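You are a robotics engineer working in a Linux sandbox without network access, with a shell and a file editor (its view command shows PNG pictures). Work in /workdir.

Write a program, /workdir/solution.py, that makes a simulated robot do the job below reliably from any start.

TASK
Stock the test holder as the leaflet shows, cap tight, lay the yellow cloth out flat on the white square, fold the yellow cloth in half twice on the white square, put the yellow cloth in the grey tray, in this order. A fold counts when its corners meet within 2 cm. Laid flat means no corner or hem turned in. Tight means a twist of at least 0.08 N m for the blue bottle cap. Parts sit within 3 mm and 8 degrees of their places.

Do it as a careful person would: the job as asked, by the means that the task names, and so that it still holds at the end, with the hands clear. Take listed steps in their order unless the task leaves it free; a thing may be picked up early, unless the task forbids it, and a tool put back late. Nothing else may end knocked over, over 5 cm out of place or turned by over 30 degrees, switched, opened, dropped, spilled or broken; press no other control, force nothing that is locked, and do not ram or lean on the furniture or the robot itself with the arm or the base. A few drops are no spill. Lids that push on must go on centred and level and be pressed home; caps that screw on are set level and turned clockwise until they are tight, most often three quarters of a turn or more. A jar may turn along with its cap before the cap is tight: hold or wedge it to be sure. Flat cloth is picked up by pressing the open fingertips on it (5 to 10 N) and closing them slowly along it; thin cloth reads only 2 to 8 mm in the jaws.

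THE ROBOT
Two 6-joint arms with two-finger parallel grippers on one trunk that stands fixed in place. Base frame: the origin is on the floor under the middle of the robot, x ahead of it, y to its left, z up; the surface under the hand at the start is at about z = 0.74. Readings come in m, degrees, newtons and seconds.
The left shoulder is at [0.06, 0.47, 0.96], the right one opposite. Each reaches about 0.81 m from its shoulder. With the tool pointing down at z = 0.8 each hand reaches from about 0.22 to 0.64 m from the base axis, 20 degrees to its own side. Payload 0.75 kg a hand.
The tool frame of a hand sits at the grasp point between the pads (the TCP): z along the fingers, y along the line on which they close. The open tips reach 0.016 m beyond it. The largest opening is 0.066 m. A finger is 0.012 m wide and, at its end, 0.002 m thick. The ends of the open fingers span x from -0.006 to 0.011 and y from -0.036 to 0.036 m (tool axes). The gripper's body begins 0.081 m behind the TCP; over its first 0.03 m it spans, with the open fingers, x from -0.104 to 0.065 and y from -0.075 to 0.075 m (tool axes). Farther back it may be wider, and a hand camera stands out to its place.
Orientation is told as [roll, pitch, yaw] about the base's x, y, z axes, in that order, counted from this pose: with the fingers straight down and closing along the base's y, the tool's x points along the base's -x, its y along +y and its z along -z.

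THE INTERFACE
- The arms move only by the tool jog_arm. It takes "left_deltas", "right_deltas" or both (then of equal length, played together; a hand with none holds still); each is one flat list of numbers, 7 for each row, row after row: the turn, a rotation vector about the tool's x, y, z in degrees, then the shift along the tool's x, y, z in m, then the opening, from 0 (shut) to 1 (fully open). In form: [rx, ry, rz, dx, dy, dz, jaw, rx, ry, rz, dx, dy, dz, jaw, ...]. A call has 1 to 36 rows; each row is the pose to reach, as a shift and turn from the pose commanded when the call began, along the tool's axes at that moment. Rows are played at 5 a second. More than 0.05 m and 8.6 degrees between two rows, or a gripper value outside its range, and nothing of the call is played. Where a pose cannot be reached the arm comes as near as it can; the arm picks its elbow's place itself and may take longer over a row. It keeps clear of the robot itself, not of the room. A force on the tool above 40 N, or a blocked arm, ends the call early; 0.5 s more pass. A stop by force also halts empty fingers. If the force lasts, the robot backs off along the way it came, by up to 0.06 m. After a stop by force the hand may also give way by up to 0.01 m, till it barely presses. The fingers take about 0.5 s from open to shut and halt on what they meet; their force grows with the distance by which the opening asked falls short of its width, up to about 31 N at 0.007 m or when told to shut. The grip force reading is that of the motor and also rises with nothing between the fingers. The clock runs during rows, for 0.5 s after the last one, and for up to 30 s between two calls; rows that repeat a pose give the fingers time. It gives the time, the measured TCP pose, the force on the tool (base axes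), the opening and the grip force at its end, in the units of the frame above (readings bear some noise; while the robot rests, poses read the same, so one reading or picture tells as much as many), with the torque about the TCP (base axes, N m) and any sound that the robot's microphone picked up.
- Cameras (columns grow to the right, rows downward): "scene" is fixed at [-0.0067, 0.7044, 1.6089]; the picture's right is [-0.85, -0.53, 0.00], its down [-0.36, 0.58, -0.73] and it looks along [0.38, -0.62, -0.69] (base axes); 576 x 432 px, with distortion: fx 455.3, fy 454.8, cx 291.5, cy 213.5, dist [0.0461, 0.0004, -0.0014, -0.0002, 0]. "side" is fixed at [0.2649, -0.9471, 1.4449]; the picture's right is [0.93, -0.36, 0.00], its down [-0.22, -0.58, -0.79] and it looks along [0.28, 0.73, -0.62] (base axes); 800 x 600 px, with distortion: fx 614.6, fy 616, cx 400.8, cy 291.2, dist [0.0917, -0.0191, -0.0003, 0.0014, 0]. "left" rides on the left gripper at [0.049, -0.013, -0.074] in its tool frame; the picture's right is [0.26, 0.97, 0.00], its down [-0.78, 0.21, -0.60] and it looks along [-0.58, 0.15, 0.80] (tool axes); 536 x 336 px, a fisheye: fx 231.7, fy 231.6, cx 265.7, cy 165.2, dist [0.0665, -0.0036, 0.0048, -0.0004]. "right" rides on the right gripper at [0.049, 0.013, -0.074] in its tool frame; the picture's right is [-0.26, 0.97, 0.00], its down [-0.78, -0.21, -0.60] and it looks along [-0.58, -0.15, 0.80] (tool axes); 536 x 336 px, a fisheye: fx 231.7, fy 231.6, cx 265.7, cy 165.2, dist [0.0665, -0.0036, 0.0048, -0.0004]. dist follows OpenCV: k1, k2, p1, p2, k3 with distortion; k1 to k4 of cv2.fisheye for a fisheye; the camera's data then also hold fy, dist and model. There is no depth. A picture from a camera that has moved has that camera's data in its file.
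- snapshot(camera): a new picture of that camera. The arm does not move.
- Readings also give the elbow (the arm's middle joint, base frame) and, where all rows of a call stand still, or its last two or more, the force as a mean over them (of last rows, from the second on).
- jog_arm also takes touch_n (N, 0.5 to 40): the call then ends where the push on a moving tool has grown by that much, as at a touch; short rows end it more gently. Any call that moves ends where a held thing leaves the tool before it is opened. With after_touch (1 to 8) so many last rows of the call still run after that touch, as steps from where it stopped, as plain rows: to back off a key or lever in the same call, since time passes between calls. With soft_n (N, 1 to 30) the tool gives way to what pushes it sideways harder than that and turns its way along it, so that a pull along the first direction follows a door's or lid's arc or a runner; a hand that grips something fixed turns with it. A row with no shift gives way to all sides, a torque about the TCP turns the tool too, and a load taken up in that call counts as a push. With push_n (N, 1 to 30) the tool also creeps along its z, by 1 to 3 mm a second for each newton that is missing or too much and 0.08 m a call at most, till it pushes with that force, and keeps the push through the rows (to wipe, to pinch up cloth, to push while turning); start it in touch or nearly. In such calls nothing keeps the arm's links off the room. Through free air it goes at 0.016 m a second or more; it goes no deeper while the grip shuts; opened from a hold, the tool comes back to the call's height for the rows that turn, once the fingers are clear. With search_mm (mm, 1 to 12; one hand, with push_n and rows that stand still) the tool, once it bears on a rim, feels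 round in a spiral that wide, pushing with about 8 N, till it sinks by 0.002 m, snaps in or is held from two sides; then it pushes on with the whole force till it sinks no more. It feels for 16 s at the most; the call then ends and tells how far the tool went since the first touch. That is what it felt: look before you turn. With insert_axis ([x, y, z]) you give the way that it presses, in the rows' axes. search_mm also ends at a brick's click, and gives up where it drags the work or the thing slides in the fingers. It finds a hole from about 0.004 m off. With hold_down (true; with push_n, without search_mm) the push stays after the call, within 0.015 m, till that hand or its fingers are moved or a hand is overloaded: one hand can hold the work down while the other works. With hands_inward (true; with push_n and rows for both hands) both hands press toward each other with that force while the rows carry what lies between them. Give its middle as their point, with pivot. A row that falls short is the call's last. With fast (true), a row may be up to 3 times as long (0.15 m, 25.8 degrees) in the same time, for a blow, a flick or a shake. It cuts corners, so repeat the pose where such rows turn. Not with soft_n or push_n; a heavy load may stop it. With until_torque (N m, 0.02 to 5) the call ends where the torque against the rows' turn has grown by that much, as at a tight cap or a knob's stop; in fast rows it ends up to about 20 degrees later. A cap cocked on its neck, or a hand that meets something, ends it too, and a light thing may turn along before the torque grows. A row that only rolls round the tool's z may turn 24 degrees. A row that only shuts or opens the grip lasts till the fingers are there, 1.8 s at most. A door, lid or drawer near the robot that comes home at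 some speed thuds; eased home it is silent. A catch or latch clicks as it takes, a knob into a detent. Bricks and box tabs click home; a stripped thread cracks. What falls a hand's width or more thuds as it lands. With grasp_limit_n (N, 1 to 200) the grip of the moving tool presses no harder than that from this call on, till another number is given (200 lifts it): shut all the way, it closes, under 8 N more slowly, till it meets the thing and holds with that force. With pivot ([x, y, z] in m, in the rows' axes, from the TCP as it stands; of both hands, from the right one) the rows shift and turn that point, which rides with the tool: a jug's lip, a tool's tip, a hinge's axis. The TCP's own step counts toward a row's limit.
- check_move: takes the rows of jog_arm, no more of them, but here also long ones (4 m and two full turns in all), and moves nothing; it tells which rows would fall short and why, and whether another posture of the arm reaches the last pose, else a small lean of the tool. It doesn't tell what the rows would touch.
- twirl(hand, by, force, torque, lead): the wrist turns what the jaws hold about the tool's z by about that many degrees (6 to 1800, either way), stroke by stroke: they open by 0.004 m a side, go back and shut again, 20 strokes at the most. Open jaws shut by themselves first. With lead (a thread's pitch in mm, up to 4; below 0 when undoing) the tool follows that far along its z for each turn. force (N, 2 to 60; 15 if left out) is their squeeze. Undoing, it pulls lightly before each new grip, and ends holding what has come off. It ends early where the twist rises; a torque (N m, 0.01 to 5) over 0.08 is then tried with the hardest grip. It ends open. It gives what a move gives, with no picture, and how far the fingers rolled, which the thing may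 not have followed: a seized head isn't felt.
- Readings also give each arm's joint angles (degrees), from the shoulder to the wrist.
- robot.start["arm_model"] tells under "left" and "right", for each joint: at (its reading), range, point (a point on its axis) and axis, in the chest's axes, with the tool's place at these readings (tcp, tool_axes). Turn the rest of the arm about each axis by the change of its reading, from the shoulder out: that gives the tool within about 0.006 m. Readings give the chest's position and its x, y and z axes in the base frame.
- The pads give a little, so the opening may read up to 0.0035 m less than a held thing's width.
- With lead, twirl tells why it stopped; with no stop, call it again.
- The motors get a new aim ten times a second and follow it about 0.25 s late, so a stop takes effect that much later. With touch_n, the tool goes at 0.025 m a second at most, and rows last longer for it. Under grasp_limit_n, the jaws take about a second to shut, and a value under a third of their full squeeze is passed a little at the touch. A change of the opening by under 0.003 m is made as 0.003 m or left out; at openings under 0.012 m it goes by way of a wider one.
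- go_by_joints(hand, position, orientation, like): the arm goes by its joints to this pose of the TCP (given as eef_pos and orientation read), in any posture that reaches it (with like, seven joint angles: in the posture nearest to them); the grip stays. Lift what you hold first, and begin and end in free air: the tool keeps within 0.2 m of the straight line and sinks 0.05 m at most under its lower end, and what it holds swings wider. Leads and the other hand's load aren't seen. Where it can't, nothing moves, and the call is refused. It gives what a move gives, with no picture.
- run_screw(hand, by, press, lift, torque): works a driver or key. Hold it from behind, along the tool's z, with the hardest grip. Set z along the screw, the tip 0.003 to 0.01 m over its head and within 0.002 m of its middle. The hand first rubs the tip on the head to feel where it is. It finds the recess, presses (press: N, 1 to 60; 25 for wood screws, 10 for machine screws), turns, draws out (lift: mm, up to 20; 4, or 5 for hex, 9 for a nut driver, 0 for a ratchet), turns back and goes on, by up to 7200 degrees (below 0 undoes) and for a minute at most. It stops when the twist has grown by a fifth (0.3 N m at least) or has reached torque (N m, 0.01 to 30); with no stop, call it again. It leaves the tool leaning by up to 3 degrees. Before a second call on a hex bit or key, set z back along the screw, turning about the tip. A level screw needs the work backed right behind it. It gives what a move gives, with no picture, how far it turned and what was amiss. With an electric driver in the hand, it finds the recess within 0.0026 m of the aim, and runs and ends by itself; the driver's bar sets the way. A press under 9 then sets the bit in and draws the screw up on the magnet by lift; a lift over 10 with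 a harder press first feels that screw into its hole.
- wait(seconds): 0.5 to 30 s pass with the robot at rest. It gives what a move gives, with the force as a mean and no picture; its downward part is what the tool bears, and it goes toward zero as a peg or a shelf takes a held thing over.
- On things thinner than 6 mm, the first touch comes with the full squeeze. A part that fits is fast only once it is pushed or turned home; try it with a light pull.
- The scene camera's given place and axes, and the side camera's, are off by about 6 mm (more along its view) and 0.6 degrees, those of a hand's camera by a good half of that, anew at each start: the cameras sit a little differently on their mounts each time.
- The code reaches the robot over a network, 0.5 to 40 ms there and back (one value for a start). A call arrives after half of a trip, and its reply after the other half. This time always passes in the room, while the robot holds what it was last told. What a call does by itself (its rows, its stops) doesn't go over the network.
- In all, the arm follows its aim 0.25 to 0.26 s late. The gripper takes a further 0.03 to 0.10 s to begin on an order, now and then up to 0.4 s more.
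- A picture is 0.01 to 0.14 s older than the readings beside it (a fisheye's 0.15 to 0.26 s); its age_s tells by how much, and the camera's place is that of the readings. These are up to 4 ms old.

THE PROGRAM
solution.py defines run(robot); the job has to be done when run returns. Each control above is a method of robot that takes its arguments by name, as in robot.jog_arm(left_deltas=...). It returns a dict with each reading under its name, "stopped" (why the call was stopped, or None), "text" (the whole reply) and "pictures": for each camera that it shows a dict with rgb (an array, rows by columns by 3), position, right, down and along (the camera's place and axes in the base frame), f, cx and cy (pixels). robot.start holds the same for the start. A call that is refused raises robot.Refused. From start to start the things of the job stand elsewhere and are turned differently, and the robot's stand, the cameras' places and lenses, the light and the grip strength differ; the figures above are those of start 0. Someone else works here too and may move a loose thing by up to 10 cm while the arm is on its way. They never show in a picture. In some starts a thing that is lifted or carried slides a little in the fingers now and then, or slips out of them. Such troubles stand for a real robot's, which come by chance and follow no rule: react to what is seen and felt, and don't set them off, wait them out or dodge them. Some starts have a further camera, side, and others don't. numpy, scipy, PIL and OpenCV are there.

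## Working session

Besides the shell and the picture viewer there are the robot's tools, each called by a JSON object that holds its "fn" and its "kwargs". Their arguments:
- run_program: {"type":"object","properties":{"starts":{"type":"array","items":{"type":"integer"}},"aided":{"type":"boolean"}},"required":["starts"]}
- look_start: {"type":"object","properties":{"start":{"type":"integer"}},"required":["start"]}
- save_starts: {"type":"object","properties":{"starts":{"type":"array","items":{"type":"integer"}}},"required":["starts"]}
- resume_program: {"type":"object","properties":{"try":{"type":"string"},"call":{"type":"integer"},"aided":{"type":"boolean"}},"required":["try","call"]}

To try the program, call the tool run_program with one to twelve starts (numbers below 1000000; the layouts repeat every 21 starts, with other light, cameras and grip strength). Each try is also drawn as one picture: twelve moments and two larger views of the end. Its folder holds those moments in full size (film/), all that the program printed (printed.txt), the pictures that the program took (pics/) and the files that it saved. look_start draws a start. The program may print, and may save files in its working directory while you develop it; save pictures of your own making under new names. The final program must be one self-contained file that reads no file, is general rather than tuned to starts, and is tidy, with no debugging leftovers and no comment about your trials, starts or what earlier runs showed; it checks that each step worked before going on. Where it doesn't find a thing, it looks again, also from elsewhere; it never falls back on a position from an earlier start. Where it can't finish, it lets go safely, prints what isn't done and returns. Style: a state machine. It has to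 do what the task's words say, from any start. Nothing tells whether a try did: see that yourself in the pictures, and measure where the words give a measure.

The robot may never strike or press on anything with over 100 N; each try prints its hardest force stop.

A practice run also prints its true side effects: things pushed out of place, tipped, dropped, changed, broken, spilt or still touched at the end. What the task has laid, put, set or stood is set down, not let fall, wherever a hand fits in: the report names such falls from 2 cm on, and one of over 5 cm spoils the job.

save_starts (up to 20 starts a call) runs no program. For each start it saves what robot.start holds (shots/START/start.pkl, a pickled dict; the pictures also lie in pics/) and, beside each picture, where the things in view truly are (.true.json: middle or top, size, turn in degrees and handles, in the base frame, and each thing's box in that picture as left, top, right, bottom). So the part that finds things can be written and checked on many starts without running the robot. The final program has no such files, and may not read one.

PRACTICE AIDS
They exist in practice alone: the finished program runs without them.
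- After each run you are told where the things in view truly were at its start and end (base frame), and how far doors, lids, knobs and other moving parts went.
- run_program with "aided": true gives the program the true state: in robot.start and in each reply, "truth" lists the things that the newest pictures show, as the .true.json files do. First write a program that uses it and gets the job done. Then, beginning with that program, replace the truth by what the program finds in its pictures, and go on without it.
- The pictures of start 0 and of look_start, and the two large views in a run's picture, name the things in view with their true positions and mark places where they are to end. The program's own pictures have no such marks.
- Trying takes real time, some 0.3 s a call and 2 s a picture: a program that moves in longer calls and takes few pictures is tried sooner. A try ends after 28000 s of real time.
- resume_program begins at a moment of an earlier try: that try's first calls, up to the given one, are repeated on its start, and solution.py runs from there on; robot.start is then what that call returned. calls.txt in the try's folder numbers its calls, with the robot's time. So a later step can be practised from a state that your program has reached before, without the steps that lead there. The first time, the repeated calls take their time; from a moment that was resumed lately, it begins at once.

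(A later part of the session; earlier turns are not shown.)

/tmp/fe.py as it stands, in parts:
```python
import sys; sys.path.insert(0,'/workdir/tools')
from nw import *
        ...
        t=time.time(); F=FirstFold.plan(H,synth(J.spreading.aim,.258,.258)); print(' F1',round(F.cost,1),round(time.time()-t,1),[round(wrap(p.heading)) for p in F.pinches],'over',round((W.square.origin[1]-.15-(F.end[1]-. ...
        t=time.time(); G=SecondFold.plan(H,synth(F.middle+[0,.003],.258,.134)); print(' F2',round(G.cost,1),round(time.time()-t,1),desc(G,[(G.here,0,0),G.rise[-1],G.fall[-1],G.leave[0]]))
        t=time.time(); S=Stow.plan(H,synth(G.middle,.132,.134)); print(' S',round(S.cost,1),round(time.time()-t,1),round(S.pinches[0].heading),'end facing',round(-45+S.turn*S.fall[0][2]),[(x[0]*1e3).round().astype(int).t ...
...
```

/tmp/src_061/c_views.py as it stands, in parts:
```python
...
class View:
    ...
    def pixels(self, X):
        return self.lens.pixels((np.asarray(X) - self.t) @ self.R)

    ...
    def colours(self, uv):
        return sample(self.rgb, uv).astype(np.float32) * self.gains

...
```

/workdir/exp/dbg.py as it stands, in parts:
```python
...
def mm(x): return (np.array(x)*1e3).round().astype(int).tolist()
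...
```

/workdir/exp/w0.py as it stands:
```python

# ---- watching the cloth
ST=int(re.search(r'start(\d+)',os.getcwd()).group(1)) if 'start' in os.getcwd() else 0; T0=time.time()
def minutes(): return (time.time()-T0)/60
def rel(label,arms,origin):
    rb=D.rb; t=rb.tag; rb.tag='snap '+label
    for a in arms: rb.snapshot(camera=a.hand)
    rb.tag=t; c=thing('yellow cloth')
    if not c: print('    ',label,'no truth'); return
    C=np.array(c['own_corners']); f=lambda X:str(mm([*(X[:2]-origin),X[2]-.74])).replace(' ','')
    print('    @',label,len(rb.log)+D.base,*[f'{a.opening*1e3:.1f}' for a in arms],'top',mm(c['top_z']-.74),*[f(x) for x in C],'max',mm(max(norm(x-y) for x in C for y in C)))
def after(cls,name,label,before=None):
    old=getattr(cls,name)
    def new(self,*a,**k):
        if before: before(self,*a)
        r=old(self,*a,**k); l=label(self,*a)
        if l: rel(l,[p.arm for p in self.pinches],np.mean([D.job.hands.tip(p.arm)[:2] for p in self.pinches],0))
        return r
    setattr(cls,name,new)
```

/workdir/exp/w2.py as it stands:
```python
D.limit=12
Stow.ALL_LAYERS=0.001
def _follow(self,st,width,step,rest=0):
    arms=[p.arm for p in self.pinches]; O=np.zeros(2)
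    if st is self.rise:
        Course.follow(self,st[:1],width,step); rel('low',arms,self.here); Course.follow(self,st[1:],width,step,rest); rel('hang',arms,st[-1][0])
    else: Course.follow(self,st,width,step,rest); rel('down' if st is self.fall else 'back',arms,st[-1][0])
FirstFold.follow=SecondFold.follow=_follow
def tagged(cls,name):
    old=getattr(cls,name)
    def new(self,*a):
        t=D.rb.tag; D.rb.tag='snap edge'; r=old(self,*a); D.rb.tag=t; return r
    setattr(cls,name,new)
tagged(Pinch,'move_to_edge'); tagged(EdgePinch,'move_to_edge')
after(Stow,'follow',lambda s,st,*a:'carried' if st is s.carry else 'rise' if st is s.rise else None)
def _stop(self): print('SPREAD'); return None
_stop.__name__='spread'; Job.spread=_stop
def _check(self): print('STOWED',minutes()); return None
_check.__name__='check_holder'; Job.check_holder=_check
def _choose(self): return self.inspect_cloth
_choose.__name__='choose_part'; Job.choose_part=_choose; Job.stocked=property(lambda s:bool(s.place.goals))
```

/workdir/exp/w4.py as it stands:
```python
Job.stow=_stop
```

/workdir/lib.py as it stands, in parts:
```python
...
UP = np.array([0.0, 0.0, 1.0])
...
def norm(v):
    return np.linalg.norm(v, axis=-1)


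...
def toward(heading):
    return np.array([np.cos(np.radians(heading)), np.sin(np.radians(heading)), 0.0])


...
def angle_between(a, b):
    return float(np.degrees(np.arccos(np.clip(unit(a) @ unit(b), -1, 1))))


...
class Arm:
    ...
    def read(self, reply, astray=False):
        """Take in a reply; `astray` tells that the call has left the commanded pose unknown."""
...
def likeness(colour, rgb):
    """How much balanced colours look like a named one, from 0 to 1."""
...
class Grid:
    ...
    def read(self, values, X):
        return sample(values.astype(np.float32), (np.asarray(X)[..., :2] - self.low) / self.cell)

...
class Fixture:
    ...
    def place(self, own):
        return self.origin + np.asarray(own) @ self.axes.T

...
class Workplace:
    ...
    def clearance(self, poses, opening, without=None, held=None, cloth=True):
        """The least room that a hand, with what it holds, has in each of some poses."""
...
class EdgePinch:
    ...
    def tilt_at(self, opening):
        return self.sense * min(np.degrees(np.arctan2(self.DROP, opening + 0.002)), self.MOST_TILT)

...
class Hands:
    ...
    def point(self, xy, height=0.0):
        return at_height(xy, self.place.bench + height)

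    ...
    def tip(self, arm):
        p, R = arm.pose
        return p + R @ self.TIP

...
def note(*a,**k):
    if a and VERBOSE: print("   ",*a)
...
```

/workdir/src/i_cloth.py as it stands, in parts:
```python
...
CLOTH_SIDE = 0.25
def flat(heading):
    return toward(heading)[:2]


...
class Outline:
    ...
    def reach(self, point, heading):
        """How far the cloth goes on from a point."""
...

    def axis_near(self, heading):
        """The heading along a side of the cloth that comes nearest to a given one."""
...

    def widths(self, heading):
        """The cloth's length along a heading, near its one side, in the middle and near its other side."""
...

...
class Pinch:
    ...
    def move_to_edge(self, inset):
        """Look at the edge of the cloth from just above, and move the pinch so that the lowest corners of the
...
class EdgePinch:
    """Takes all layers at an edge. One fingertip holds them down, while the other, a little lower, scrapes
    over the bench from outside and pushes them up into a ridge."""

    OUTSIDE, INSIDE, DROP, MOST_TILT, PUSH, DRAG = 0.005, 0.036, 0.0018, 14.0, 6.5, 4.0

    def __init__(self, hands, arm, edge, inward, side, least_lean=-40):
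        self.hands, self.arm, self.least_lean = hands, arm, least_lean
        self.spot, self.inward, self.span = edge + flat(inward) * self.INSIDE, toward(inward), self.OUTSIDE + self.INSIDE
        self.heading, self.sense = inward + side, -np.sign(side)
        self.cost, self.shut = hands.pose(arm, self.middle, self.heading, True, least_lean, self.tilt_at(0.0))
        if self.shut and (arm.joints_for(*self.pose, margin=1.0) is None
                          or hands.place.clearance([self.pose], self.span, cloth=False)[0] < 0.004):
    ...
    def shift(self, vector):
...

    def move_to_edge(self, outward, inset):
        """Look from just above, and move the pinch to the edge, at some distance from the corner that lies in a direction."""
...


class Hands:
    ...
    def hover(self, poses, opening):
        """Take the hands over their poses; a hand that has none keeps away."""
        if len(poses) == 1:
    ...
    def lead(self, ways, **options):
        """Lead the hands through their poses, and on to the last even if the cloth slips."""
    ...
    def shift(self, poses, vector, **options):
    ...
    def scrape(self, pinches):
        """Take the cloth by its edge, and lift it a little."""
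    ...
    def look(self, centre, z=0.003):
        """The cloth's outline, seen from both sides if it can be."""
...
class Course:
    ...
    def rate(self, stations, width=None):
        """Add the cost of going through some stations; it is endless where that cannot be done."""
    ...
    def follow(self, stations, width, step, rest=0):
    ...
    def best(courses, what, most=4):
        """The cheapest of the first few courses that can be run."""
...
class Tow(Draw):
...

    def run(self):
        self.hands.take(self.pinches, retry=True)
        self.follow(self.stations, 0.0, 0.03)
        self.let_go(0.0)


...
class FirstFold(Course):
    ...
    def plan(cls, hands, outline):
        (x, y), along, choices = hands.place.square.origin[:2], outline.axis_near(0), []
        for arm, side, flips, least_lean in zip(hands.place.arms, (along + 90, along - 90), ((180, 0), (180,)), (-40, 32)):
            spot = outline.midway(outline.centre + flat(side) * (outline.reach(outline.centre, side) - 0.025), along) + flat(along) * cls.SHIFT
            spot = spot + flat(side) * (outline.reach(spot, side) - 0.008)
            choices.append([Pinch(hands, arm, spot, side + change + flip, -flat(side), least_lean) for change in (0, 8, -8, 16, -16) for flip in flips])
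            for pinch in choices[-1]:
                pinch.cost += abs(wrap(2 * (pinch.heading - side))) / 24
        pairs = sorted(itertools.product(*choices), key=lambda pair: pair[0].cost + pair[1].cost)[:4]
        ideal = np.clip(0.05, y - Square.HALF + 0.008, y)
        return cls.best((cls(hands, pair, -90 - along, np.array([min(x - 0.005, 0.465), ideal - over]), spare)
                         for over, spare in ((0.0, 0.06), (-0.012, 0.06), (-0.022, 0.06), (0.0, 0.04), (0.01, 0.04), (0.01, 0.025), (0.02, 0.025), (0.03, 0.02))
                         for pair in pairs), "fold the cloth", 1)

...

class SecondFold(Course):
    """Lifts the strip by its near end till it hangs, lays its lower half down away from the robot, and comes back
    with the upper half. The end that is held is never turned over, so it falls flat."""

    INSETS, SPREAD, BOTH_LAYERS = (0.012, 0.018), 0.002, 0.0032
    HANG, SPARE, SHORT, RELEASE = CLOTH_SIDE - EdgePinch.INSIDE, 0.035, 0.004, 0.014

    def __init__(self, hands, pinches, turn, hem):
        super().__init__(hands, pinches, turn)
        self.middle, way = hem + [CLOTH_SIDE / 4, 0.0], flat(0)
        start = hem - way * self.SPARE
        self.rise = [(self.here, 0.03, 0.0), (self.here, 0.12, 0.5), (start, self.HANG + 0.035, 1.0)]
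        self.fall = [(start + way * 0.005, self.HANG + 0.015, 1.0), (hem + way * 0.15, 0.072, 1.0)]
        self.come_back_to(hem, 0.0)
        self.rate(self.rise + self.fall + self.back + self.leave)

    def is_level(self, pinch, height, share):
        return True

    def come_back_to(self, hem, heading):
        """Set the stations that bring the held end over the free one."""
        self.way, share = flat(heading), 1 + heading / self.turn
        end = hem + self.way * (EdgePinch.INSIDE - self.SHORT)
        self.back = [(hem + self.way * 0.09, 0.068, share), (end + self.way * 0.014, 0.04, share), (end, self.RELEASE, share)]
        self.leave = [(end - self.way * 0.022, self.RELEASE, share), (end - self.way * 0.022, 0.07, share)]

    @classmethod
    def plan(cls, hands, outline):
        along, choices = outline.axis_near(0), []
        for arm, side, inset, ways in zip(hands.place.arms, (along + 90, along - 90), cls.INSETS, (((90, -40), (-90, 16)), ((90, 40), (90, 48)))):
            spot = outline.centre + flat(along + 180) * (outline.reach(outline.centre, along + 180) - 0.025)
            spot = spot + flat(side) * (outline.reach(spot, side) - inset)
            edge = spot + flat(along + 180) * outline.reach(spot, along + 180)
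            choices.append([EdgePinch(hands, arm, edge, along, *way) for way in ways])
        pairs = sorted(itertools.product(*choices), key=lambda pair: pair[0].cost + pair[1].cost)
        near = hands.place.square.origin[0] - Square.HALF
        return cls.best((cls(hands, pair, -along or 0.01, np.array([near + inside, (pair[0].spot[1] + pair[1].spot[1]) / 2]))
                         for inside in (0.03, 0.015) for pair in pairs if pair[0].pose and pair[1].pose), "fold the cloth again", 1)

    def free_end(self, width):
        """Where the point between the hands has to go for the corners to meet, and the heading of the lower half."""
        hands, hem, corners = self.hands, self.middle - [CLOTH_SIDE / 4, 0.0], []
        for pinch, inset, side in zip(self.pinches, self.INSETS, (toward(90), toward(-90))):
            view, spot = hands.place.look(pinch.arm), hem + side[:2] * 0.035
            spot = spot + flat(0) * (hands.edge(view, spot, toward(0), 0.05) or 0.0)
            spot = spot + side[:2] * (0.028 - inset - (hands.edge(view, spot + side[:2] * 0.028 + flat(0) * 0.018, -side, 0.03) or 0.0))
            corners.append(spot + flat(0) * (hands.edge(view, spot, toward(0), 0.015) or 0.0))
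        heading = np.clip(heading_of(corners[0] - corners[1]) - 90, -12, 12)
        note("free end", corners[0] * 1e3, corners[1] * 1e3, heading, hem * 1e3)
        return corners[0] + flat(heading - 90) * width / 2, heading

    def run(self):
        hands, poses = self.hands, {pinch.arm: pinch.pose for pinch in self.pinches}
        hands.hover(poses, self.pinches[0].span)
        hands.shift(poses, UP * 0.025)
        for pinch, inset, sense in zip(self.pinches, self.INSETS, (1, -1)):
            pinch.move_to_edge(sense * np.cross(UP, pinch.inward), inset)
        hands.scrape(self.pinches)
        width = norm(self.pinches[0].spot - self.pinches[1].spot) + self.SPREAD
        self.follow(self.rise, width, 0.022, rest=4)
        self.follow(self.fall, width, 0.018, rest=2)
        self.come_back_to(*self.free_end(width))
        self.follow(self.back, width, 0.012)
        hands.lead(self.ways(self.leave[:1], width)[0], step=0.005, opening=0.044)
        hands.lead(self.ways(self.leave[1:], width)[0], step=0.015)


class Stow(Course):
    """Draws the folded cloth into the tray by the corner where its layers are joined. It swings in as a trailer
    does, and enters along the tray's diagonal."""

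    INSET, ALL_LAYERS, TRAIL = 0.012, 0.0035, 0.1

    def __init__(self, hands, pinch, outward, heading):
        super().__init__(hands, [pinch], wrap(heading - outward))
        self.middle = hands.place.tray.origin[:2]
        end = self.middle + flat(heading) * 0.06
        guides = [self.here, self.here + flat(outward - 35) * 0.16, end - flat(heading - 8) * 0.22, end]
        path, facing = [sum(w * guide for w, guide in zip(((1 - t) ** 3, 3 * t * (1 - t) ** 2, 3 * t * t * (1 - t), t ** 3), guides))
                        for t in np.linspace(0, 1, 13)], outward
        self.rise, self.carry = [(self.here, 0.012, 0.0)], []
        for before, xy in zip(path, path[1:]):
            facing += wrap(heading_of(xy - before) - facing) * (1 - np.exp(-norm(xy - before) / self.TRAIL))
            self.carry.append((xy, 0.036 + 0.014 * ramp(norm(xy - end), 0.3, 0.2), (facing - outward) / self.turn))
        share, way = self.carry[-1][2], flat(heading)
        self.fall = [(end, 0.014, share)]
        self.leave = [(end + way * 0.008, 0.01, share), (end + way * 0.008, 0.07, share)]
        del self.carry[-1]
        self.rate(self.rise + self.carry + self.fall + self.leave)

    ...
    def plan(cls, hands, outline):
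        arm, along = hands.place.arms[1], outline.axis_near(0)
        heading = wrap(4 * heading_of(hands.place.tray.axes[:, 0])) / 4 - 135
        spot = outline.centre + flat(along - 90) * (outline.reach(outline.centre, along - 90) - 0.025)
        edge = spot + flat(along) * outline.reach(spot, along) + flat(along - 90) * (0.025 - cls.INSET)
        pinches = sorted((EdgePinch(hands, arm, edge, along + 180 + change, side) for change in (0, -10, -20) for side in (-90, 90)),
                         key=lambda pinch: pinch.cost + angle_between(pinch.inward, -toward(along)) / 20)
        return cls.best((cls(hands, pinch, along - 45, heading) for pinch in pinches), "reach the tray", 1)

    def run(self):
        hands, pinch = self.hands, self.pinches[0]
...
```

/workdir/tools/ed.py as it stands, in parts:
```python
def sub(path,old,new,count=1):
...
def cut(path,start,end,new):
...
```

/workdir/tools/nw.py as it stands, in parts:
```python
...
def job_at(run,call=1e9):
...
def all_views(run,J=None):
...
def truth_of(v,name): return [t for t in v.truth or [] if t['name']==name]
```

View /workdir/view/b.png

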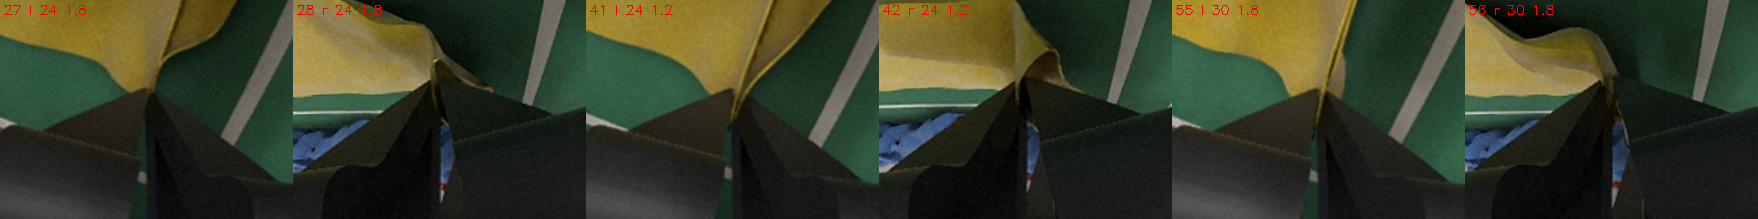

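```bash
cd /workdir; cp src/i_cloth.py /tmp/i_cloth_slay.py; python3 - <<'EOF'
import sys; sys.path.insert(0,'/workdir/tools')
from ed import *
f='i_cloth.py'
sub(f,'OUTSIDE, INSIDE, DROP, MOST_TILT, PUSH, DRAG = 0.005, 0.036, 0.0018, 14.0, 6.5, 4.0','OUTSIDE, INSIDE, DROP, MOST_TILT, PUSH, DRAG = 0.005, 0.026, 0.0015, 14.0, 5.0, 4.5')
sub(f,'ideal = np.clip(0.05, y','ideal = np.clip(0.0, y')
cut(f,'class SecondFold(Course):','class Stow(Course):','''class SecondFold(Course):
    """Takes the near end of the strip by its corners and brings it over to the far end. Where that is out of
    reach, the strip is first drawn nearer."""

    INSETS, SPREAD, AHEAD, RELEASE = (0.009, 0.02), 0.002, 0.015, 0.014

    def __init__(self, hands, pinches, length, draw, leaning):
        super().__init__(hands, pinches, 0.0)
        self.way, self.leaning = pinches[0].inward[:2], leaning
        hem = self.here - self.way * (EdgePinch.INSIDE + draw)
        self.middle = hem + self.way * length * 0.75
        self.rise = [(self.here, 0.02, 0.0), (self.here - self.way * draw, 0.025, 0.0),
                     (hem + self.way * 0.1, 0.085, 0.0), (hem + self.way * 0.15, 0.085, 1.0)]
        self.land_at(hem + self.way * length)
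        self.rate(self.rise + self.fall + self.leave)

    def is_level(self, pinch, height, share):
        return not (share and self.leaning and pinch is self.pinches[1])

    def land_at(self, hem):
        self.hem, end = hem, hem - self.way * self.AHEAD
        self.fall = [(end - self.way * 0.018, 0.036, 1.0), (end, self.RELEASE, 1.0)]
        self.leave = [(end + self.way * 0.012, self.RELEASE, 1.0), (end + self.way * 0.012, 0.06, 1.0)]

    @classmethod
    def plan(cls, hands, outline):
        along, choices = outline.axis_near(0), []
        for arm, side, inset, ways in zip(hands.place.arms, (along + 90, along - 90), cls.INSETS, (((90, -40), (-90, 16)), ((90, 32), (90, 42)))):
            spot = outline.centre + flat(along + 180) * (outline.reach(outline.centre, along + 180) - 0.025)
            spot = spot + flat(side) * (outline.reach(spot, side) - inset)
            edge = spot + flat(along + 180) * outline.reach(spot, along + 180)
            choices.append([EdgePinch(hands, arm, edge, along, *way) for way in ways])
        pairs = sorted((pair for pair in itertools.product(*choices) if pair[0].pose and pair[1].pose), key=lambda pair: pair[0].cost + pair[1].cost)
        return cls.best((cls(hands, pair, outline.widths(along)[1], draw, leaning)
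                         for draw, leaning in ((0.0, False), (0.02, False), (0.0, True), (0.02, True), (0.04, True), (0.06, True), (0.08, True))
                         for pair in pairs), "fold the cloth again", 1)

    def find_far_corner(self, width):
        """Look where the open corner of the far end lies, and aim for it."""
        hands, way, left = self.hands, self.pinches[0].inward, np.cross(UP, self.pinches[0].inward)
        view, corner = hands.place.look(self.pinches[0].arm), self.hem + left[:2] * (width / 2 + self.INSETS[0])
        short = hands.edge(view, corner - left[:2] * 0.025, -way, 0.03) or 0.0
        inside = hands.edge(view, corner - way[:2] * (short + 0.02), -left, 0.02) or 0.0
        note("far corner", corner * 1e3, short * 1e3, inside * 1e3)
        self.land_at(self.hem - way[:2] * short - left[:2] * inside)

    def run(self):
        hands, poses = self.hands, {pinch.arm: pinch.pose for pinch in self.pinches}
        hands.hover(poses, self.pinches[0].span)
        hands.shift(poses, UP * 0.025)
        for pinch, inset, sense in zip(self.pinches, self.INSETS, (1, -1)):
            pinch.move_to_edge(sense * np.cross(UP, pinch.inward), inset)
        hands.scrape(self.pinches)
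        width = norm(self.pinches[0].spot - self.pinches[1].spot) + self.SPREAD
        self.follow(self.rise, width, 0.016)
        self.find_far_corner(width)
        self.follow(self.fall, width, 0.012)
        hands.lead(self.ways(self.leave[:1], width)[0], step=0.004, opening=0.028)
        hands.lead(self.ways(self.leave[1:], width)[0], step=0.015)


''')
cut(f,'        guides = [self.here','        path, facing','''        guides = [self.here, self.here + flat(outward + 55) * 0.14, end - flat(heading + 8) * 0.2, end]
''')
cut(f,'        spot = outline.centre + flat(along - 90) * (outline.reach(outline.centre, along - 90) - 0.025)\n        edge','    def run(self):\n        hands, pinch = self.hands, self.pinches[0]\n        hands.hover({pinch.arm','''        spot = outline.centre + flat(along - 90) * (outline.reach(outline.centre, along - 90) - 0.025)
        edge = spot + flat(along + 180) * outline.reach(spot, along + 180) + flat(along - 90) * (0.025 - cls.INSET)
        pinches = sorted((EdgePinch(hands, arm, edge, along + change, side) for change in (0, 10, 20) for side in (-90, 90)),
                         key=lambda pinch: pinch.cost + angle_between(pinch.inward, toward(along)) / 20)
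        return cls.best((cls(hands, pinch, along - 135, heading) for pinch in pinches if pinch.pose), "reach the tray", 1)

''')
EOF
sed -i 's/\[(G.here,0,0),G.rise\[-1\],G.fall\[-1\],G.leave\[0\]\]/[(G.here,0,0),G.rise[1],G.leave[0]]/' /tmp/fe.py
python3 tools/build.py dev exp/w0.py exp/w2.py exp/w4.py;  python3 /tmp/fe.py 045_start0 045_start2 045_start1 045_start15 045_start11 048_start38
```

```text
== 045_start0 sq [0.48 0.04] aim [0.48 0.04] tray [ 0.4  -0.49] 9
   the hands find no way to fold the cloth
== 045_start2 sq [0.49 0.1 ] aim [0.49 0.09] tray [ 0.42 -0.45] 6
   the hands find no way to fold the cloth
== 045_start1 sq [0.44 0.28] aim [0.42 0.26] tray [ 0.36 -0.23] 1
 F1 4.8 4.7 [-90, 82] over 12 l[556 273]l16h-22 r[312 273]l60h71 | l[556 122]l15h0 r[312 122]l33h67
   the hands find no way to fold the cloth again
== 045_start15 sq [0.43 0.29] aim [0.41 0.27] tray [ 0.37 -0.24] -6
 F1 4.9 4.6 [-90, 82] over 12 l[550 277]l16h-21 r[306 277]l62h72 | l[550 126]l15h0 r[306 126]l33h68
   the hands find no way to fold the cloth again
== 045_start11 sq [0.44 0.19] aim [0.44 0.19] tray [ 0.36 -0.34] 2
 F1 2.7 0.8 [90, 90] over -8 l[553 235]l16h-25 r[309 235]l50h71 | l[553  49]l27h0 r[309  49]l33h64
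 F2 3.5 1.3 l[328 175]l9h-90 r[328  68]l43h90 | l[328 175]l13h-90 r[328  68]l43h90 | l[559 175]l9h-90 r[559  68]l49h47
 S 0.5 0.2 90 end facing -29 [[461, 31], [461, -39], [450, -110], [427, -184], [393, -260], [348, -339]] r[456  66]l33h90 | r[ 315 -386]l9h-74
== 048_start38 sq [0.43 0.1 ] aim [0.43 0.09] tray [ 0.34 -0.45] -1
   the hands find no way to fold the cloth
```

```bash
cd /workdir; cat > /tmp/fe3.py <<'EOF'
exec(open('/tmp/fe.py').read().split('for run in')[0])
J=job_at(sys.argv[1]); W=J.place; H=J.hands; W.heap[:]=0; W.loose=[]; L,R=W.arms
print(W.square.origin)
for x in (0.24,0.27,0.3,0.33):
  for y in eval(sys.argv[2]):
    out=[]
    for arm,yy,way in ((L,y+.105,(90,-40)),(L,y+.105,(-90,16)),(R,y,(90,32)),(R,y,(90,42))):
        p=EdgePinch(H,arm,np.array([x,yy]),0,*way)
        c,pose=H.pose(arm,p.middle,p.heading,True,way[1],p.tilt_at(0))
        out.append('%.1f'%p.cost+('' if p.pose else '(nopose)' if not pose else '(clr %.0f)'%(W.clearance([pose],p.span,cloth=False)[0]*1e3))+(' l%d'%angle_between(pose[1][:,2],-UP) if pose else ''))
    print(x,y,out)
for y in (-0.02,0.02,0.06,0.1,0.14,0.16):
    row=[]
    for level in (True,False):
        xs=[x for x in np.arange(0.4,0.62,0.005) if H.pose(R,H.point([x,y],.014),90,level,32)[1]]
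        row.append(round(max(xs),3) if xs else None)
    xs=[x for x in np.arange(0.4,0.62,0.005) if H.pose(L,H.point([x,y+.105],.014),90,True,-40)[1]]
    print('y',y,'max x right',row,'left',round(max(xs),3))
EOF
python3 /tmp/fe3.py 045_start1 "(0.14,)"
```

```text
[0.44 0.28 0.74]
0.24 0.14 ['inf(nopose)', 'inf(nopose)', '0.8 l35', 'inf(nopose)']
0.27 0.14 ['0.5 l15', 'inf(clr 7) l52', '0.7 l35', 'inf(nopose)']
0.3 0.14 ['0.4 l15', '1.0 l37', '0.6 l35', '1.6 l44']
0.33 0.14 ['0.3 l14', '1.3 l30', '0.4 l35', '1.4 l44']
y -0.02 max x right [np.float64(0.555), np.float64(0.615)] left 0.585
y 0.02 max x right [np.float64(0.53), np.float64(0.605)] left 0.6
y 0.06 max x right [np.float64(0.5), np.float64(0.57)] left 0.615
y 0.1 max x right [np.float64(0.46), np.float64(0.525)] left 0.615
y 0.14 max x right [np.float64(0.42), np.float64(0.47)] left 0.615
y 0.16 max x right [None, np.float64(0.44)] left 0.615
```

```bash
cd /workdir; python3 - <<'EOF'
import sys; sys.path.insert(0,'/workdir/tools')
from ed import *
f='i_cloth.py'
sub(f,'ideal = np.clip(0.0, y','ideal = np.clip(0.03, y')
sub(f,'''    """Takes the near end of the strip by its corners and brings it over to the far end. Where that is out of
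    reach, the strip is first drawn nearer."""''','''    """Takes the near end of the strip by its corners and brings it over to the far end. Where that is out of
    reach, the near end is first lifted straight up, which draws the far end nearer."""''')
cut(f,'        hem = self.here - self.way * (EdgePinch.INSIDE + draw)','    def is_level(self, pinch, height, share):\n        return not','''        near = self.here - self.way * EdgePinch.INSIDE
        far, height = near + self.way * (length - draw), 0.03 + 1.3 * draw
        self.middle = far - self.way * CLOTH_SIDE / 4
        self.rise = [(self.here, 0.02, 0.0), (near + self.way * (0.01 if draw else 0.04), height, 0.0),
                     (far - self.way * 0.15, max(0.085, 0.8 * height), 0.0), (far - self.way * 0.1, 0.085, 1.0)]
        self.land_at(far + self.way * 0.1 * draw)
        self.rate(self.rise + self.fall + self.leave)
        self.land_at(far)

''')
sub(f,'''for draw, leaning in ((0.0, False), (0.02, False), (0.0, True), (0.02, True), (0.04, True), (0.06, True), (0.08, True))''','''for draw, leaning in [(0.0, False)] + [(draw, True) for draw in np.arange(0.0, 0.125, 0.02)]''')
sub(f,'''        self.land_at(self.hem - way[:2] * short - left[:2] * inside)
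''','''        planned = self.hem
        for share in (1.0, 0.7, 0.4, 0.0):
            self.land_at(planned - (way[:2] * short + left[:2] * inside) * share)
            if self.ways(self.fall + self.leave, width)[0]:
                return
''')
EOF
python3 tools/build.py dev exp/w0.py exp/w2.py exp/w4.py;  python3 /tmp/fe.py 045_start0 045_start2 045_start1 045_start15 045_start11 048_start38
```

```text
== 045_start0 sq [0.48 0.04] aim [0.48 0.04] tray [ 0.4  -0.49] 9
 F1 2.8 1.8 [90, 90] over -149 l[587 227]l16h-25 r[343 227]l52h68 | l[587  41]l39h0 r[343  41]l33h61
 F2 3.2 1.3 l[360 167]l9h-90 r[360  60]l43h90 | l[344 167]l14h-90 r[344  60]l44h90 | l[551 167]l11h-90 r[551  60]l43h47
 S 0.5 0.3 90 end facing -20 [[455, 21], [461, -68], [458, -171], [446, -280], [423, -389], [389, -491]] r[450  58]l29h90 | r[ 363 -543]l1h-65
== 045_start2 sq [0.49 0.1 ] aim [0.49 0.09] tray [ 0.42 -0.45] 6
 F1 3.2 2.1 [-90, 82] over -95 l[587 227]l16h-25 r[343 227]l52h68 | l[587  41]l39h0 r[343  41]l33h61
 F2 2.7 1.1 l[360 167]l13h-90 r[360  60]l33h90 | l[344 167]l15h-90 r[344  60]l33h90 | l[571 167]l9h-90 r[571  60]l53h46
 S 0.6 0.2 90 end facing -22 [[475, 21], [482, -62], [481, -156], [470, -255], [447, -354], [411, -448]] r[470  58]l35h90 | r[ 382 -499]l9h-67
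== 045_start1 sq [0.44 0.28] aim [0.42 0.26] tray [ 0.36 -0.23] 1
 F1 4.8 4.8 [-90, 82] over 12 l[556 273]l16h-22 r[312 273]l60h71 | l[556 122]l15h0 r[312 122]l33h67
 F2 3.7 3.7 l[330 247]l7h-90 r[330 140]l43h90 | l[314 247]l14h-90 r[314 140]l44h90 | l[461 247]l11h-90 r[461 140]l47h57
 S 0.4 0.2 90 end facing -23 [[367, 104], [380, 39], [390, -25], [391, -90], [378, -158], [345, -231]] r[360 138]l33h90 | r[ 313 -277]l1h112
== 045_start15 sq [0.43 0.29] aim [0.41 0.27] tray [ 0.37 -0.24] -6
 F1 4.9 4.7 [-90, 82] over 12 l[550 277]l16h-21 r[306 277]l62h72 | l[550 126]l15h0 r[306 126]l33h68
 F2 3.8 3.8 l[324 251]l3h-90 r[324 144]l43h90 | l[308 251]l14h-90 r[308 144]l44h90 | l[455 251]l11h-90 r[455 144]l47h57
 S 0.5 0.2 90 end facing -25 [[361, 108], [378, 39], [393, -29], [398, -98], [387, -168], [350, -239]] r[354 142]l33h90 | r[ 314 -280]l1h110
== 045_start11 sq [0.44 0.19] aim [0.44 0.19] tray [ 0.36 -0.34] 2
 F1 2.7 0.8 [90, 90] over -8 l[553 235]l16h-25 r[309 235]l50h71 | l[553  49]l27h0 r[309  49]l33h64
 F2 3.5 0.9 l[328 175]l9h-90 r[328  68]l43h90 | l[342 175]l13h-90 r[342  68]l43h90 | l[559 175]l9h-90 r[559  68]l49h47
   the hands find no way to reach the tray
== 048_start38 sq [0.43 0.1 ] aim [0.43 0.09] tray [ 0.34 -0.45] -1
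 F1 2.9 2.1 [90, 90] over -95 l[545 227]l16h-27 r[301 227]l48h71 | l[545  41]l27h0 r[301  41]l33h65
 F2 3.6 0.8 l[320 167]l5h-90 r[320  60]l43h90 | l[334 167]l11h-90 r[334  60]l43h90 | l[551 167]l11h-90 r[551  60]l43h47
 S 0.5 0.3 90 end facing -29 [[454, 21], [453, -64], [440, -161], [414, -262], [375, -362], [326, -454]] r[450  58]l29h90 | r[ 291 -501]l11h106
```

{"fn": "resume_program", "kwargs": {"try": "055_start38", "call": 235, "aided": true}}

```text
start 38: the program ran to its end; ended at 445 s after 50 calls; force stops 0; side effects: none; picture: runs/064_start38/film.png
truly, at the start (base frame, m): cleaner bottle middle [0.572, -0.107, 0.776], turned 79.0 degrees; black loupe middle [0.518, -0.3, 0.755], turned -3.0 degrees; orange brush middle [0.579, -0.196, 0.745], turned -164.0 degrees; green test cell middle [0.571, -0.294, 0.765], turned 42.0 degrees; green test cell middle [0.657, -0.187, 0.765], turned -159.0 degrees; green test cell middle [0.662, -0.395, 0.765], turned -113.0 degrees; blue bottle cap middle [0.62, -0.387, 0.747], turned -159.0 degrees; yellow cloth middle [0.33, -0.18, 0.76], its own corners [[0.309, -0.111, 0.741], [0.261, -0.184, 0.741], [0.305, -0.255, 0.741], [0.412, -0.165, 0.74]], 26% lying open; white square top [0.435, 0.09, 0.74], turned -90.0 degrees; grey tray top [0.341, -0.456, 0.743], turned -91.0 degrees; grey tray middle [0.341, -0.456, 0.751], turned -91.0 degrees; green safe speaker middle [0.347, -0.586, 0.756], turned -90.0 degrees; silver power switch middle [0.305, -0.586, 0.757], turned -90.0 degrees; green safe speaker middle [0.347, -0.622, 0.756], turned -90.0 degrees; silver power switch middle [0.305, -0.622, 0.757], turned -90.0 degrees; white parts board middle [0.325, -0.64, 0.747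], turned -90.0 degrees
truly, at the end (base frame, m): cleaner bottle middle [0.572, -0.107, 0.776], turned 79.0 degrees; black loupe middle [0.518, -0.3, 0.755], turned -3.0 degrees; orange brush middle [0.579, -0.196, 0.745], turned -164.0 degrees; green test cell middle [0.571, -0.294, 0.765], turned 42.0 degrees; green test cell middle [0.657, -0.187, 0.765], turned -159.0 degrees; green test cell middle [0.662, -0.395, 0.765], turned -113.0 degrees; blue bottle cap middle [0.62, -0.387, 0.747], turned -159.0 degrees; yellow cloth middle [0.505, 0.116, 0.744], its own corners [[0.559, 0.176, 0.744], [0.574, 0.172, 0.742], [0.564, 0.169, 0.747], [0.557, 0.174, 0.743]], 26% lying open; white square top [0.435, 0.09, 0.74], turned -90.0 degrees; grey tray top [0.341, -0.456, 0.743], turned -91.0 degrees; blue t-shirt middle [0.505, 0.417, 0.757], its own corners (two of the hem, then the upper outer ends) [[0.349, 0.239, 0.767], [0.602, 0.361, 0.796], [0.644, 0.41, 0.799], [0.304, 0.541, 0.744]], the middle of its top edge [0.587, 0.537, 0.757], 30% lying open
```

```bash
cd /workdir; cat runs/064_start38/out.txt; python3 tools/cz.py 4 0.11 4 064_start38:99; cp view/b.png /tmp/c.png; python3 tools/sn.py 064_start38 4 lr 2: 0.08; python3 -c "
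import cv2,numpy as np
a,b=cv2.imread('/workdir/view/b.png'),cv2.imread('/tmp/c.png'); cv2.imwrite('/workdir/view/b.png',np.vstack([a,b]))"
```

```text
RESUMED /workdir/runs/055_start38/states.pkl inspect_cloth
250 398.2 CLOTH 1 0.53  [425, 123] 0 [267, 261, 263] [131, 127, 127] gaps [4, 9, 3, 6] sq 135 tray 642 
    true open 0.52 top 7 d3 [7, 8, 250, 256, 257, 263] dxy [6, 7, 250, 256, 257, 263] z [5, 3, 1, 3]
   SecondFold 4.0 [('l', [318, 178], 90), ('r', [320, 76], 90)] turn 0 way [1. 0.]
      edge [0.5 1.  1.5 1. ]
      edge [0.5 0.5 0.5 0.5 0.5]
      edge [6.5 7.5 8.5 9.  9.5]
      edge [0.  0.  0.5 0.5 0.5]
      shut [ 2.377 -5.507  1.449] [-0.761  3.258  6.256]
      scraped [('l', 0.0021), ('r', 0.0017)]
    @ low 263 2.1 1.7 top 34 [239,49,5] [8,51,32] [7,49,31] [238,47,4] max 233
    @ hang 266 2.1 1.7 top 99 [104,49,5] [7,48,98] [6,46,95] [103,47,4] max 134
      edge [4.  4.5 4.5 4.5 5. ]
      edge [0.5 0.5 0.5 0.5 0.5]
      far corner [554.169 183.528] 4.500000000000032 0.5000000000000178
    @ down 271 2.1 1.7 top 31 [24,49,1] [9,46,30] [9,43,27] [22,47,0] max 33
285 445.1 CLOTH None 0.27  [498, 120] 0 [131, 131, 131] [141, 127, 124] gaps [3, 11, 16, 4] sq 139 tray 648 
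    true open 0.26 top 22 d3 [3, 9, 9, 12, 16, 17] dxy [3, 9, 9, 10, 16, 17] z [4, 2, 7, 3]
SPREAD
END 285 445.1
```

View /workdir/view/b.png

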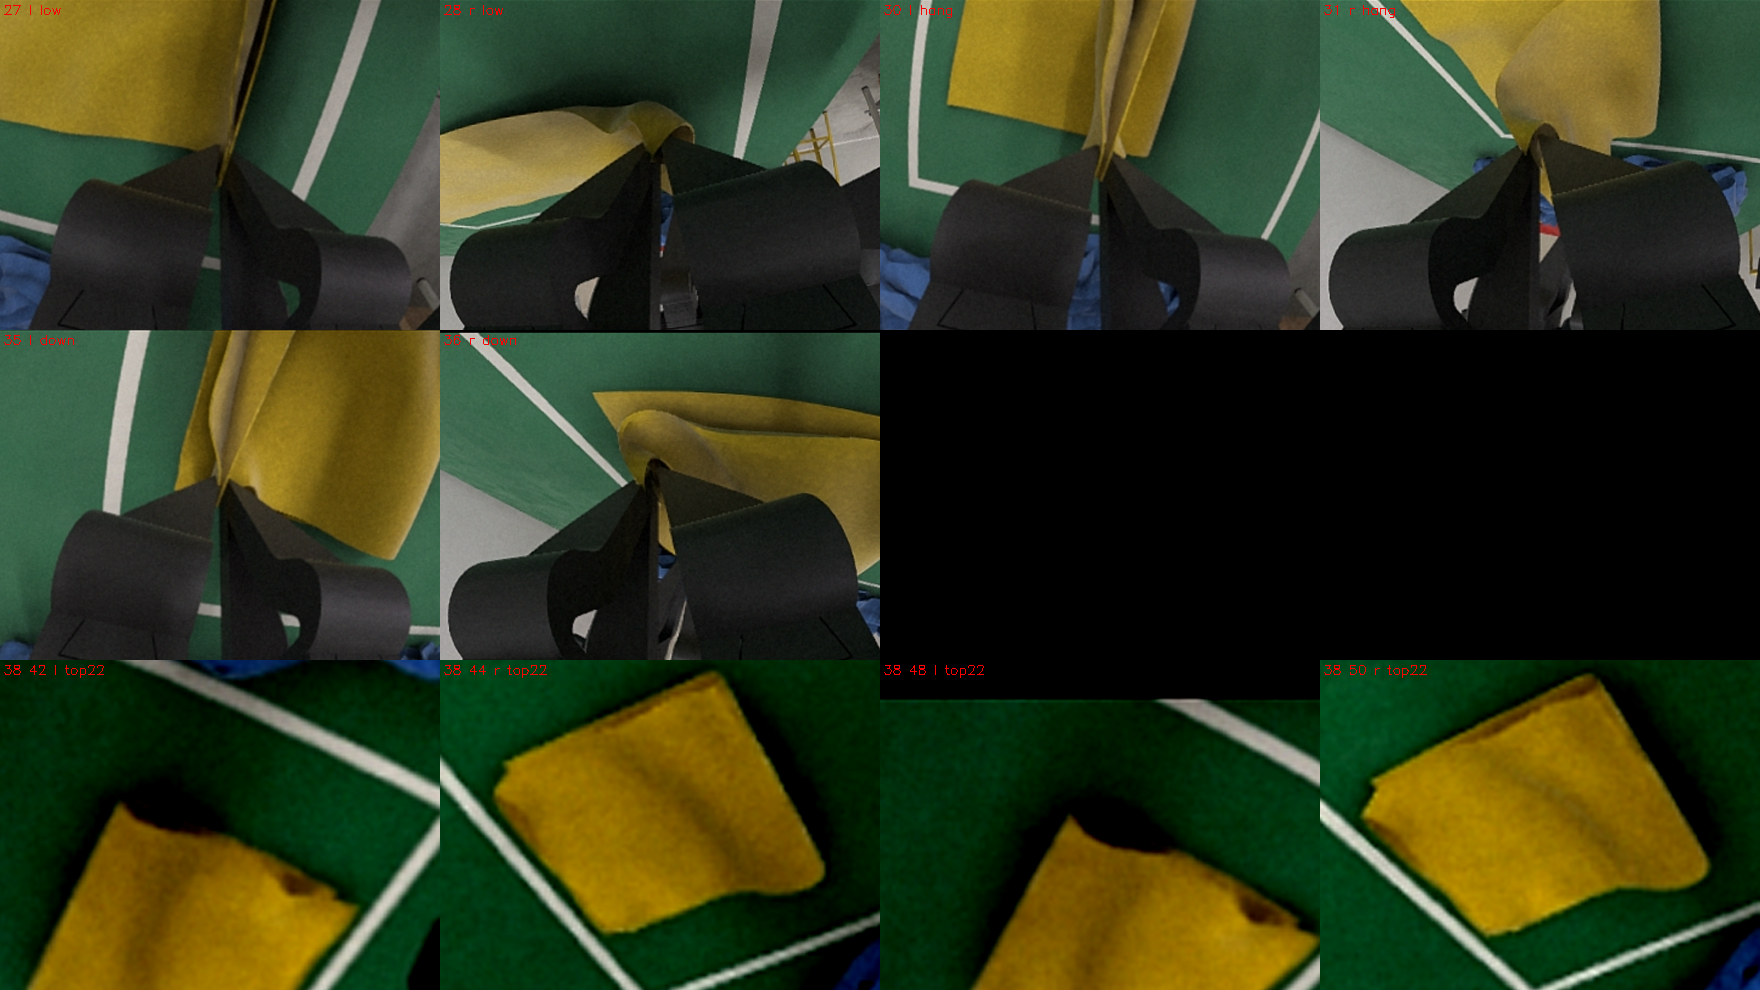

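```bash
cd /workdir; grep -h "took" runs/04[5-9]*/out.txt runs/05*/out.txt | grep -o "0\.00[0-9]*)\|, 0\.0)" | tr -d '), ' | sort | uniq -c | head -40; cat tools/nw.py | head -50; sed -n 1,110p src/c_views.py
```

```text
     20 0.0
      2 0.0011
      1 0.0014
      8 0.0015
     21 0.0016
     15 0.0017
     29 0.0018
     98 0.0019
     89 0.002
     61 0.0021
     70 0.0022
     42 0.0023
     11 0.0024
      7 0.0025
      9 0.0026
      7 0.0027
      3 0.0028
      8 0.0029
      6 0.003
      4 0.0032
      3 0.0033
      4 0.0034
      1 0.0035
      1 0.0036
      1 0.0038
      1 0.0043
      1 0.0046
      1 0.0064
      1 0.0075
      1 0.0081
      1 0.0083
      1 0.0097
"""workplaces and views from runs of the new harness"""
import sys; sys.path.insert(0,'/workdir/tools')
from dev import *
import lib
src=open('/workdir/exp/dbg.py').read(); exec(src[src.index('def restore'):src.index('def note')])
def job_at(run,call=1e9):
    start,S=pickle.load(open(f'/workdir/runs/{run}/states.pkl','rb')); c=[x for x in S if x[0]<=call][-1]
    J=Job(types.SimpleNamespace(start=start)); restore(J,c[3]); return J
def all_views(run,J=None):
    J=J or job_at(run); s,log=load(run); W=J.place; A={a.hand:a for a in W.arms}
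    return J,views_of(log,A,{a.hand:W.cameras[a] for a in W.arms}),log
def truth_of(v,name): return [t for t in v.truth or [] if t['name']==name]

# ---------------------------------------------------------------- cameras and their calibration

def picture_axes(picture):
    return nearest_rotation(np.stack([picture["right"], picture["down"], picture["along"]], 1))


class Estimate:
    """Named groups of unknowns with one joint covariance."""

    def __init__(self):
        self.x, self.cov, self.slots = np.zeros(0), np.zeros((0, 0)), {}

    def add(self, name, values, sigmas):
        if name not in self.slots:
            self.slots[name] = np.arange(len(values)) + len(self.x)
            self.x, self.cov = np.r_[self.x, values], np.pad(self.cov, (0, len(values)))
        slot = self.slots[name]
        self.x[slot], self.cov[slot], self.cov[:, slot] = values, 0.0, 0.0
        self.cov[slot, slot] = np.square(sigmas)

    def __getitem__(self, name):
        return self.x[self.slots[name]]

    def __contains__(self, name):
        return name in self.slots


class Camera:
    """A hand's camera: its lens, its place on the hand, and what the fingers hide from it."""

    BENCH = np.array([72.0, 128.0, 92.0])

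    def __init__(self, arm, picture, estimate):
        self.arm, self.estimate, self.lens = arm, estimate, Lens(picture)
        p, R = arm.pose
        self.told = R.T @ picture_axes(picture), R.T @ (picture["position"] - p)
        self.gains = np.ones(3)
        rows, columns = picture["rgb"].shape[:2]
        self.size = columns, rows
        estimate.add(arm.hand + " joints", np.zeros(6), np.radians([0.7, 0.7, 0.7, 3.0, 3.0, 3.0]))
        estimate.add(arm.hand + " camera", np.zeros(6), [0.005] * 3 + [0.003] * 3)

    @property
    def mount(self):
        own = self.estimate[self.arm.hand + " camera"]
        return rotation(own[:3]) @ self.told[0], self.told[1] + own[3:]

    def sight_depth(self, opening):
        """For each pixel, how far the camera sees before a finger is in the way."""
        R, t = self.mount
        margin = 0.001 + 1.5 * np.sqrt(np.diag(self.estimate.cov)[self.estimate.slots[self.arm.hand + " camera"][4]])
        u, v = np.meshgrid(np.arange(1, self.size[0], 3), np.arange(1, self.size[1], 3))
        rays = self.lens.directions(np.stack([u, v], -1))
        depth = np.where(rays[..., 2] > 0.42, 9.0, 0.0).astype(np.float32)
        rays = rays @ R.T
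        for reach in np.arange(0.125, 0.012, -0.003):
            depth[(finger_distance(t + rays * reach, opening) < margin) & (depth > 0)] = reach
        depth = cv2.resize(depth, None, fx=3, fy=3, interpolation=cv2.INTER_NEAREST)
        depth = cv2.erode(depth, np.ones((3, 3), np.uint8))[:self.size[1], :self.size[0]]
        depth[:2] = depth[-2:] = depth[:, :2] = depth[:, -2:] = 0
        return depth

    def balance(self, rgb):
        """Colour gains that give the green bench top its usual colour."""
        red, green, blue = np.moveaxis(rgb[::3, ::3].astype(float), -1, 0)
        bench = (green > 1.35 * red) & (green > 1.15 * blue) & (green > 35)
        if bench.sum() > 400:
            self.gains = self.BENCH / np.median(rgb[::3, ::3][bench], axis=0)
        return self.gains.astype(np.float32)


class View:
    """A picture of a hand's camera, and where that camera truly stood according to the estimate."""

    def __init__(self, camera, picture):
        arm = camera.arm
        self.camera, self.lens, self.opening = camera, camera.lens, arm.opening
        self.rgb = np.ascontiguousarray(picture["rgb"])
        self.gains = camera.balance(self.rgb)
        self.slip = np.zeros(6)
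        R = picture_axes(picture) @ camera.told[0].T
        q = arm.chain.posture(picture["position"] - R @ camera.told[1], R)
        self.q = (q + arm.q) / 2 if q is not None and np.abs(q - arm.q).max() < 0.006 else arm.q.copy()
        self.locate()

    def locate(self):
        """Work out the camera's pose and how it depends on the estimate (turn first, then shift)."""
        estimate, arm, mount = self.camera.estimate, self.camera.arm, self.camera.mount
        q = self.q + estimate[arm.hand + " joints"]
        p, axes = arm.chain.pose(q)
        R, t = axes @ mount[0], p + axes @ mount[1]
        J = arm.chain.jacobian(q, t)[[3, 4, 5, 0, 1, 2]]
        self.gain = np.zeros((6, len(estimate.x)))
        self.gain[:, estimate.slots[arm.hand + " joints"]] = J
        self.gain[:, estimate.slots[arm.hand + " camera"]] = np.kron(np.eye(2), axes)
        self.play = np.diag(np.square([2e-4] * 3 + [1e-4] * 3)) + J @ J.T * np.radians(0.04) ** 2
        self.R, self.t = rotation(self.slip[:3]) @ R, t + self.slip[3:]
        axes = self.R @ mount[0].T
        self.tool = self.t - axes @ mount[1], axes

    def depth(self):
        return self.camera.sight_depth(self.opening)

    @property
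    def clear(self):
        return self.depth > 1

    def pixels(self, X):
```

```bash
cd /workdir; sed -n 110,135p src/c_views.py; grep -n "def views_of" -A22 tools/dev.py; cat > /tmp/dep.py <<'EOF'
import sys; sys.path.insert(0,'/workdir/tools')
from nw import *
J=job_at('064_start38')
for run,calls in (('062_start38',(27,30,33,40)),('063_start38',(27,41,55)),('064_start38',(27,30,33,35))):
    _,V,log=all_views(run,J)
    for v in V:
        if v.call not in calls and v.call+1 not in calls: continue
        if v.camera.arm.hand!='left': continue
        p,R=v.tool; d=np.arange(0,0.03,0.001)
        X=np.stack(np.broadcast_arrays(0.0085+d[:,None]*0.2,np.linspace(-0.003,0.003,13),0.016-d[:,None]),-1)
        y=likeness('cloth',v.colours(v.pixels((p+X@R.T).reshape(-1,3)))).reshape(len(d),-1).max(1)
        c=np.array(truth_of(v,'yellow cloth')[0]['own_corners'])[1:3]; tip=p+R@[.004,0,.016]
        print(run,v.call,''.join(str(min(9,int(10*k))) for k in y),mm(c[:,2]-tip[2]) if 0 else ((c[:,2]-tip[2])*1e3).round())
EOF
python3 /tmp/dep.py
```

```text
    def pixels(self, X):
        return self.lens.pixels((np.asarray(X) - self.t) @ self.R)

    def sees(self, X, uv=None):
        return sample(self.depth, self.pixels(X) if uv is None else uv) > norm(X - self.t) - 0.002

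    def colours(self, uv):
        return sample(self.rgb, uv).astype(np.float32) * self.gains

    def rays(self, uv):
        return self.lens.directions(uv) @ self.R.T


def spot_features(view):
    points, descriptors = cv2.SIFT_create(1200, contrastThreshold=0.012).detectAndCompute(
        cv2.cvtColor(view.rgb, cv2.COLOR_RGB2GRAY), view.clear.astype(np.uint8))
    if len(points) < 3:
        return np.tile(UP, (3, 1)), np.zeros((3, 128), np.float32)
    uv = np.array([point.pt for point in points]) - 0.25
    return view.lens.directions(uv), np.sqrt(descriptors / descriptors.sum(1, keepdims=True))


def pair_features(first, second):
    """Mutually nearest descriptors of two pictures, and how clearly each pair stands out."""
    likeness = first[1] @ second[1].T
    rows, best = np.arange(len(likeness)), likeness.argmax(1)
13:def views_of(log,A,C):
14-    V=[]
15-    for k,(n,kw,r,tag) in enumerate(log):
16-        if 't' in r:
17-            for a in A.values(): a.read(r)
18-        if n=='snapshot' and kw['camera'] in HANDS:
19-            c=kw['camera']; v=View(C[c],r['pictures'][c]); v.name=c
20-            v.tag=tag; v.k=k+1; v.truth=r.get('truth'); V.append(v)
21-    return V
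22-def start_of(run): return int(re.search(r'start(\d+)',run).group(1))
23-def cal_views(run):
24-    s,log=load(run); c=pickle.load(open(f'/workdir/cal/{"w" if int(run[:3])>11 else ""}{start_of(run)}.pkl','rb'))
25-    A,E,C=base(c['start']); E.x,E.cov=c['x'][:24],c['cov'][:24,:24]
26-    for h in HANDS: A[h].offsets=E[h+' joints']
27-    return c['start'],A,E,C,views_of(log,A,C)
28-def crop(v,X,half=0.05,size=300):
29-    c=v.pixels(X); r=half/norm(np.array(X)-v.t)*v.lens.focal[0]; s=size/2/r
30-    Mx=np.array([[-s,0,size/2+s*c[0]],[0,-s,size/2+s*c[1]]])
31-    return cv2.warpAffine(v.rgb[...,::-1],Mx,(size,size),flags=cv2.INTER_CUBIC),lambda uv:-np.asarray(uv)*s+Mx[:,2]
32-def dots(im,uv,col=(0,0,255),r=1):
33-    for u in np.reshape(uv,(-1,2)): cv2.circle(im,(int(u[0]*8),int(u[1]*8)),r*8,col,-1,cv2.LINE_AA,3)
34-SH={'cleaner bottle':BOTTLE,'black loupe':LOUPE,'blue bottle cap':CAP,'green test cell':CELL,'orange brush':BRUSH}
35-def true_body(t):Traceback (most recent call last):
  File "/tmp/dep.py", line 7, in <module>
    if v.call not in calls and v.call+1 not in calls: continue
       ^^^^^^
AttributeError: 'View' object has no attribute 'call'
```

```bash
cd /workdir; sed -i 's/if v.call not in calls and v.call+1 not in calls: continue/if v.k not in calls: continue/; s/v.call/v.k/' /tmp/dep.py; python3 /tmp/dep.py
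```

```text
062_start38 27 999999999999999999999999999999 [21. 11.]
062_start38 30 999999999999999999999999999999 [18.  8.]
062_start38 33 999999999999999999999999999999 [23. 12.]
062_start38 40 999999999999999999999999999999 [22. 11.]
063_start38 27 999999999999999999999999999999 [5. 2.]
063_start38 41 999999999999999999999999999999 [16. 14.]
063_start38 55 999999999999999999999999999999 [17. -2.]
064_start38 27 999999999999999999999999999999 [15. 14.]
064_start38 30 999999999999999999999999999999 [16. 13.]
064_start38 33 999999999999999999999999999999 [16. 13.]
064_start38 35 999999999999999999999999999999 [17. 14.]
```

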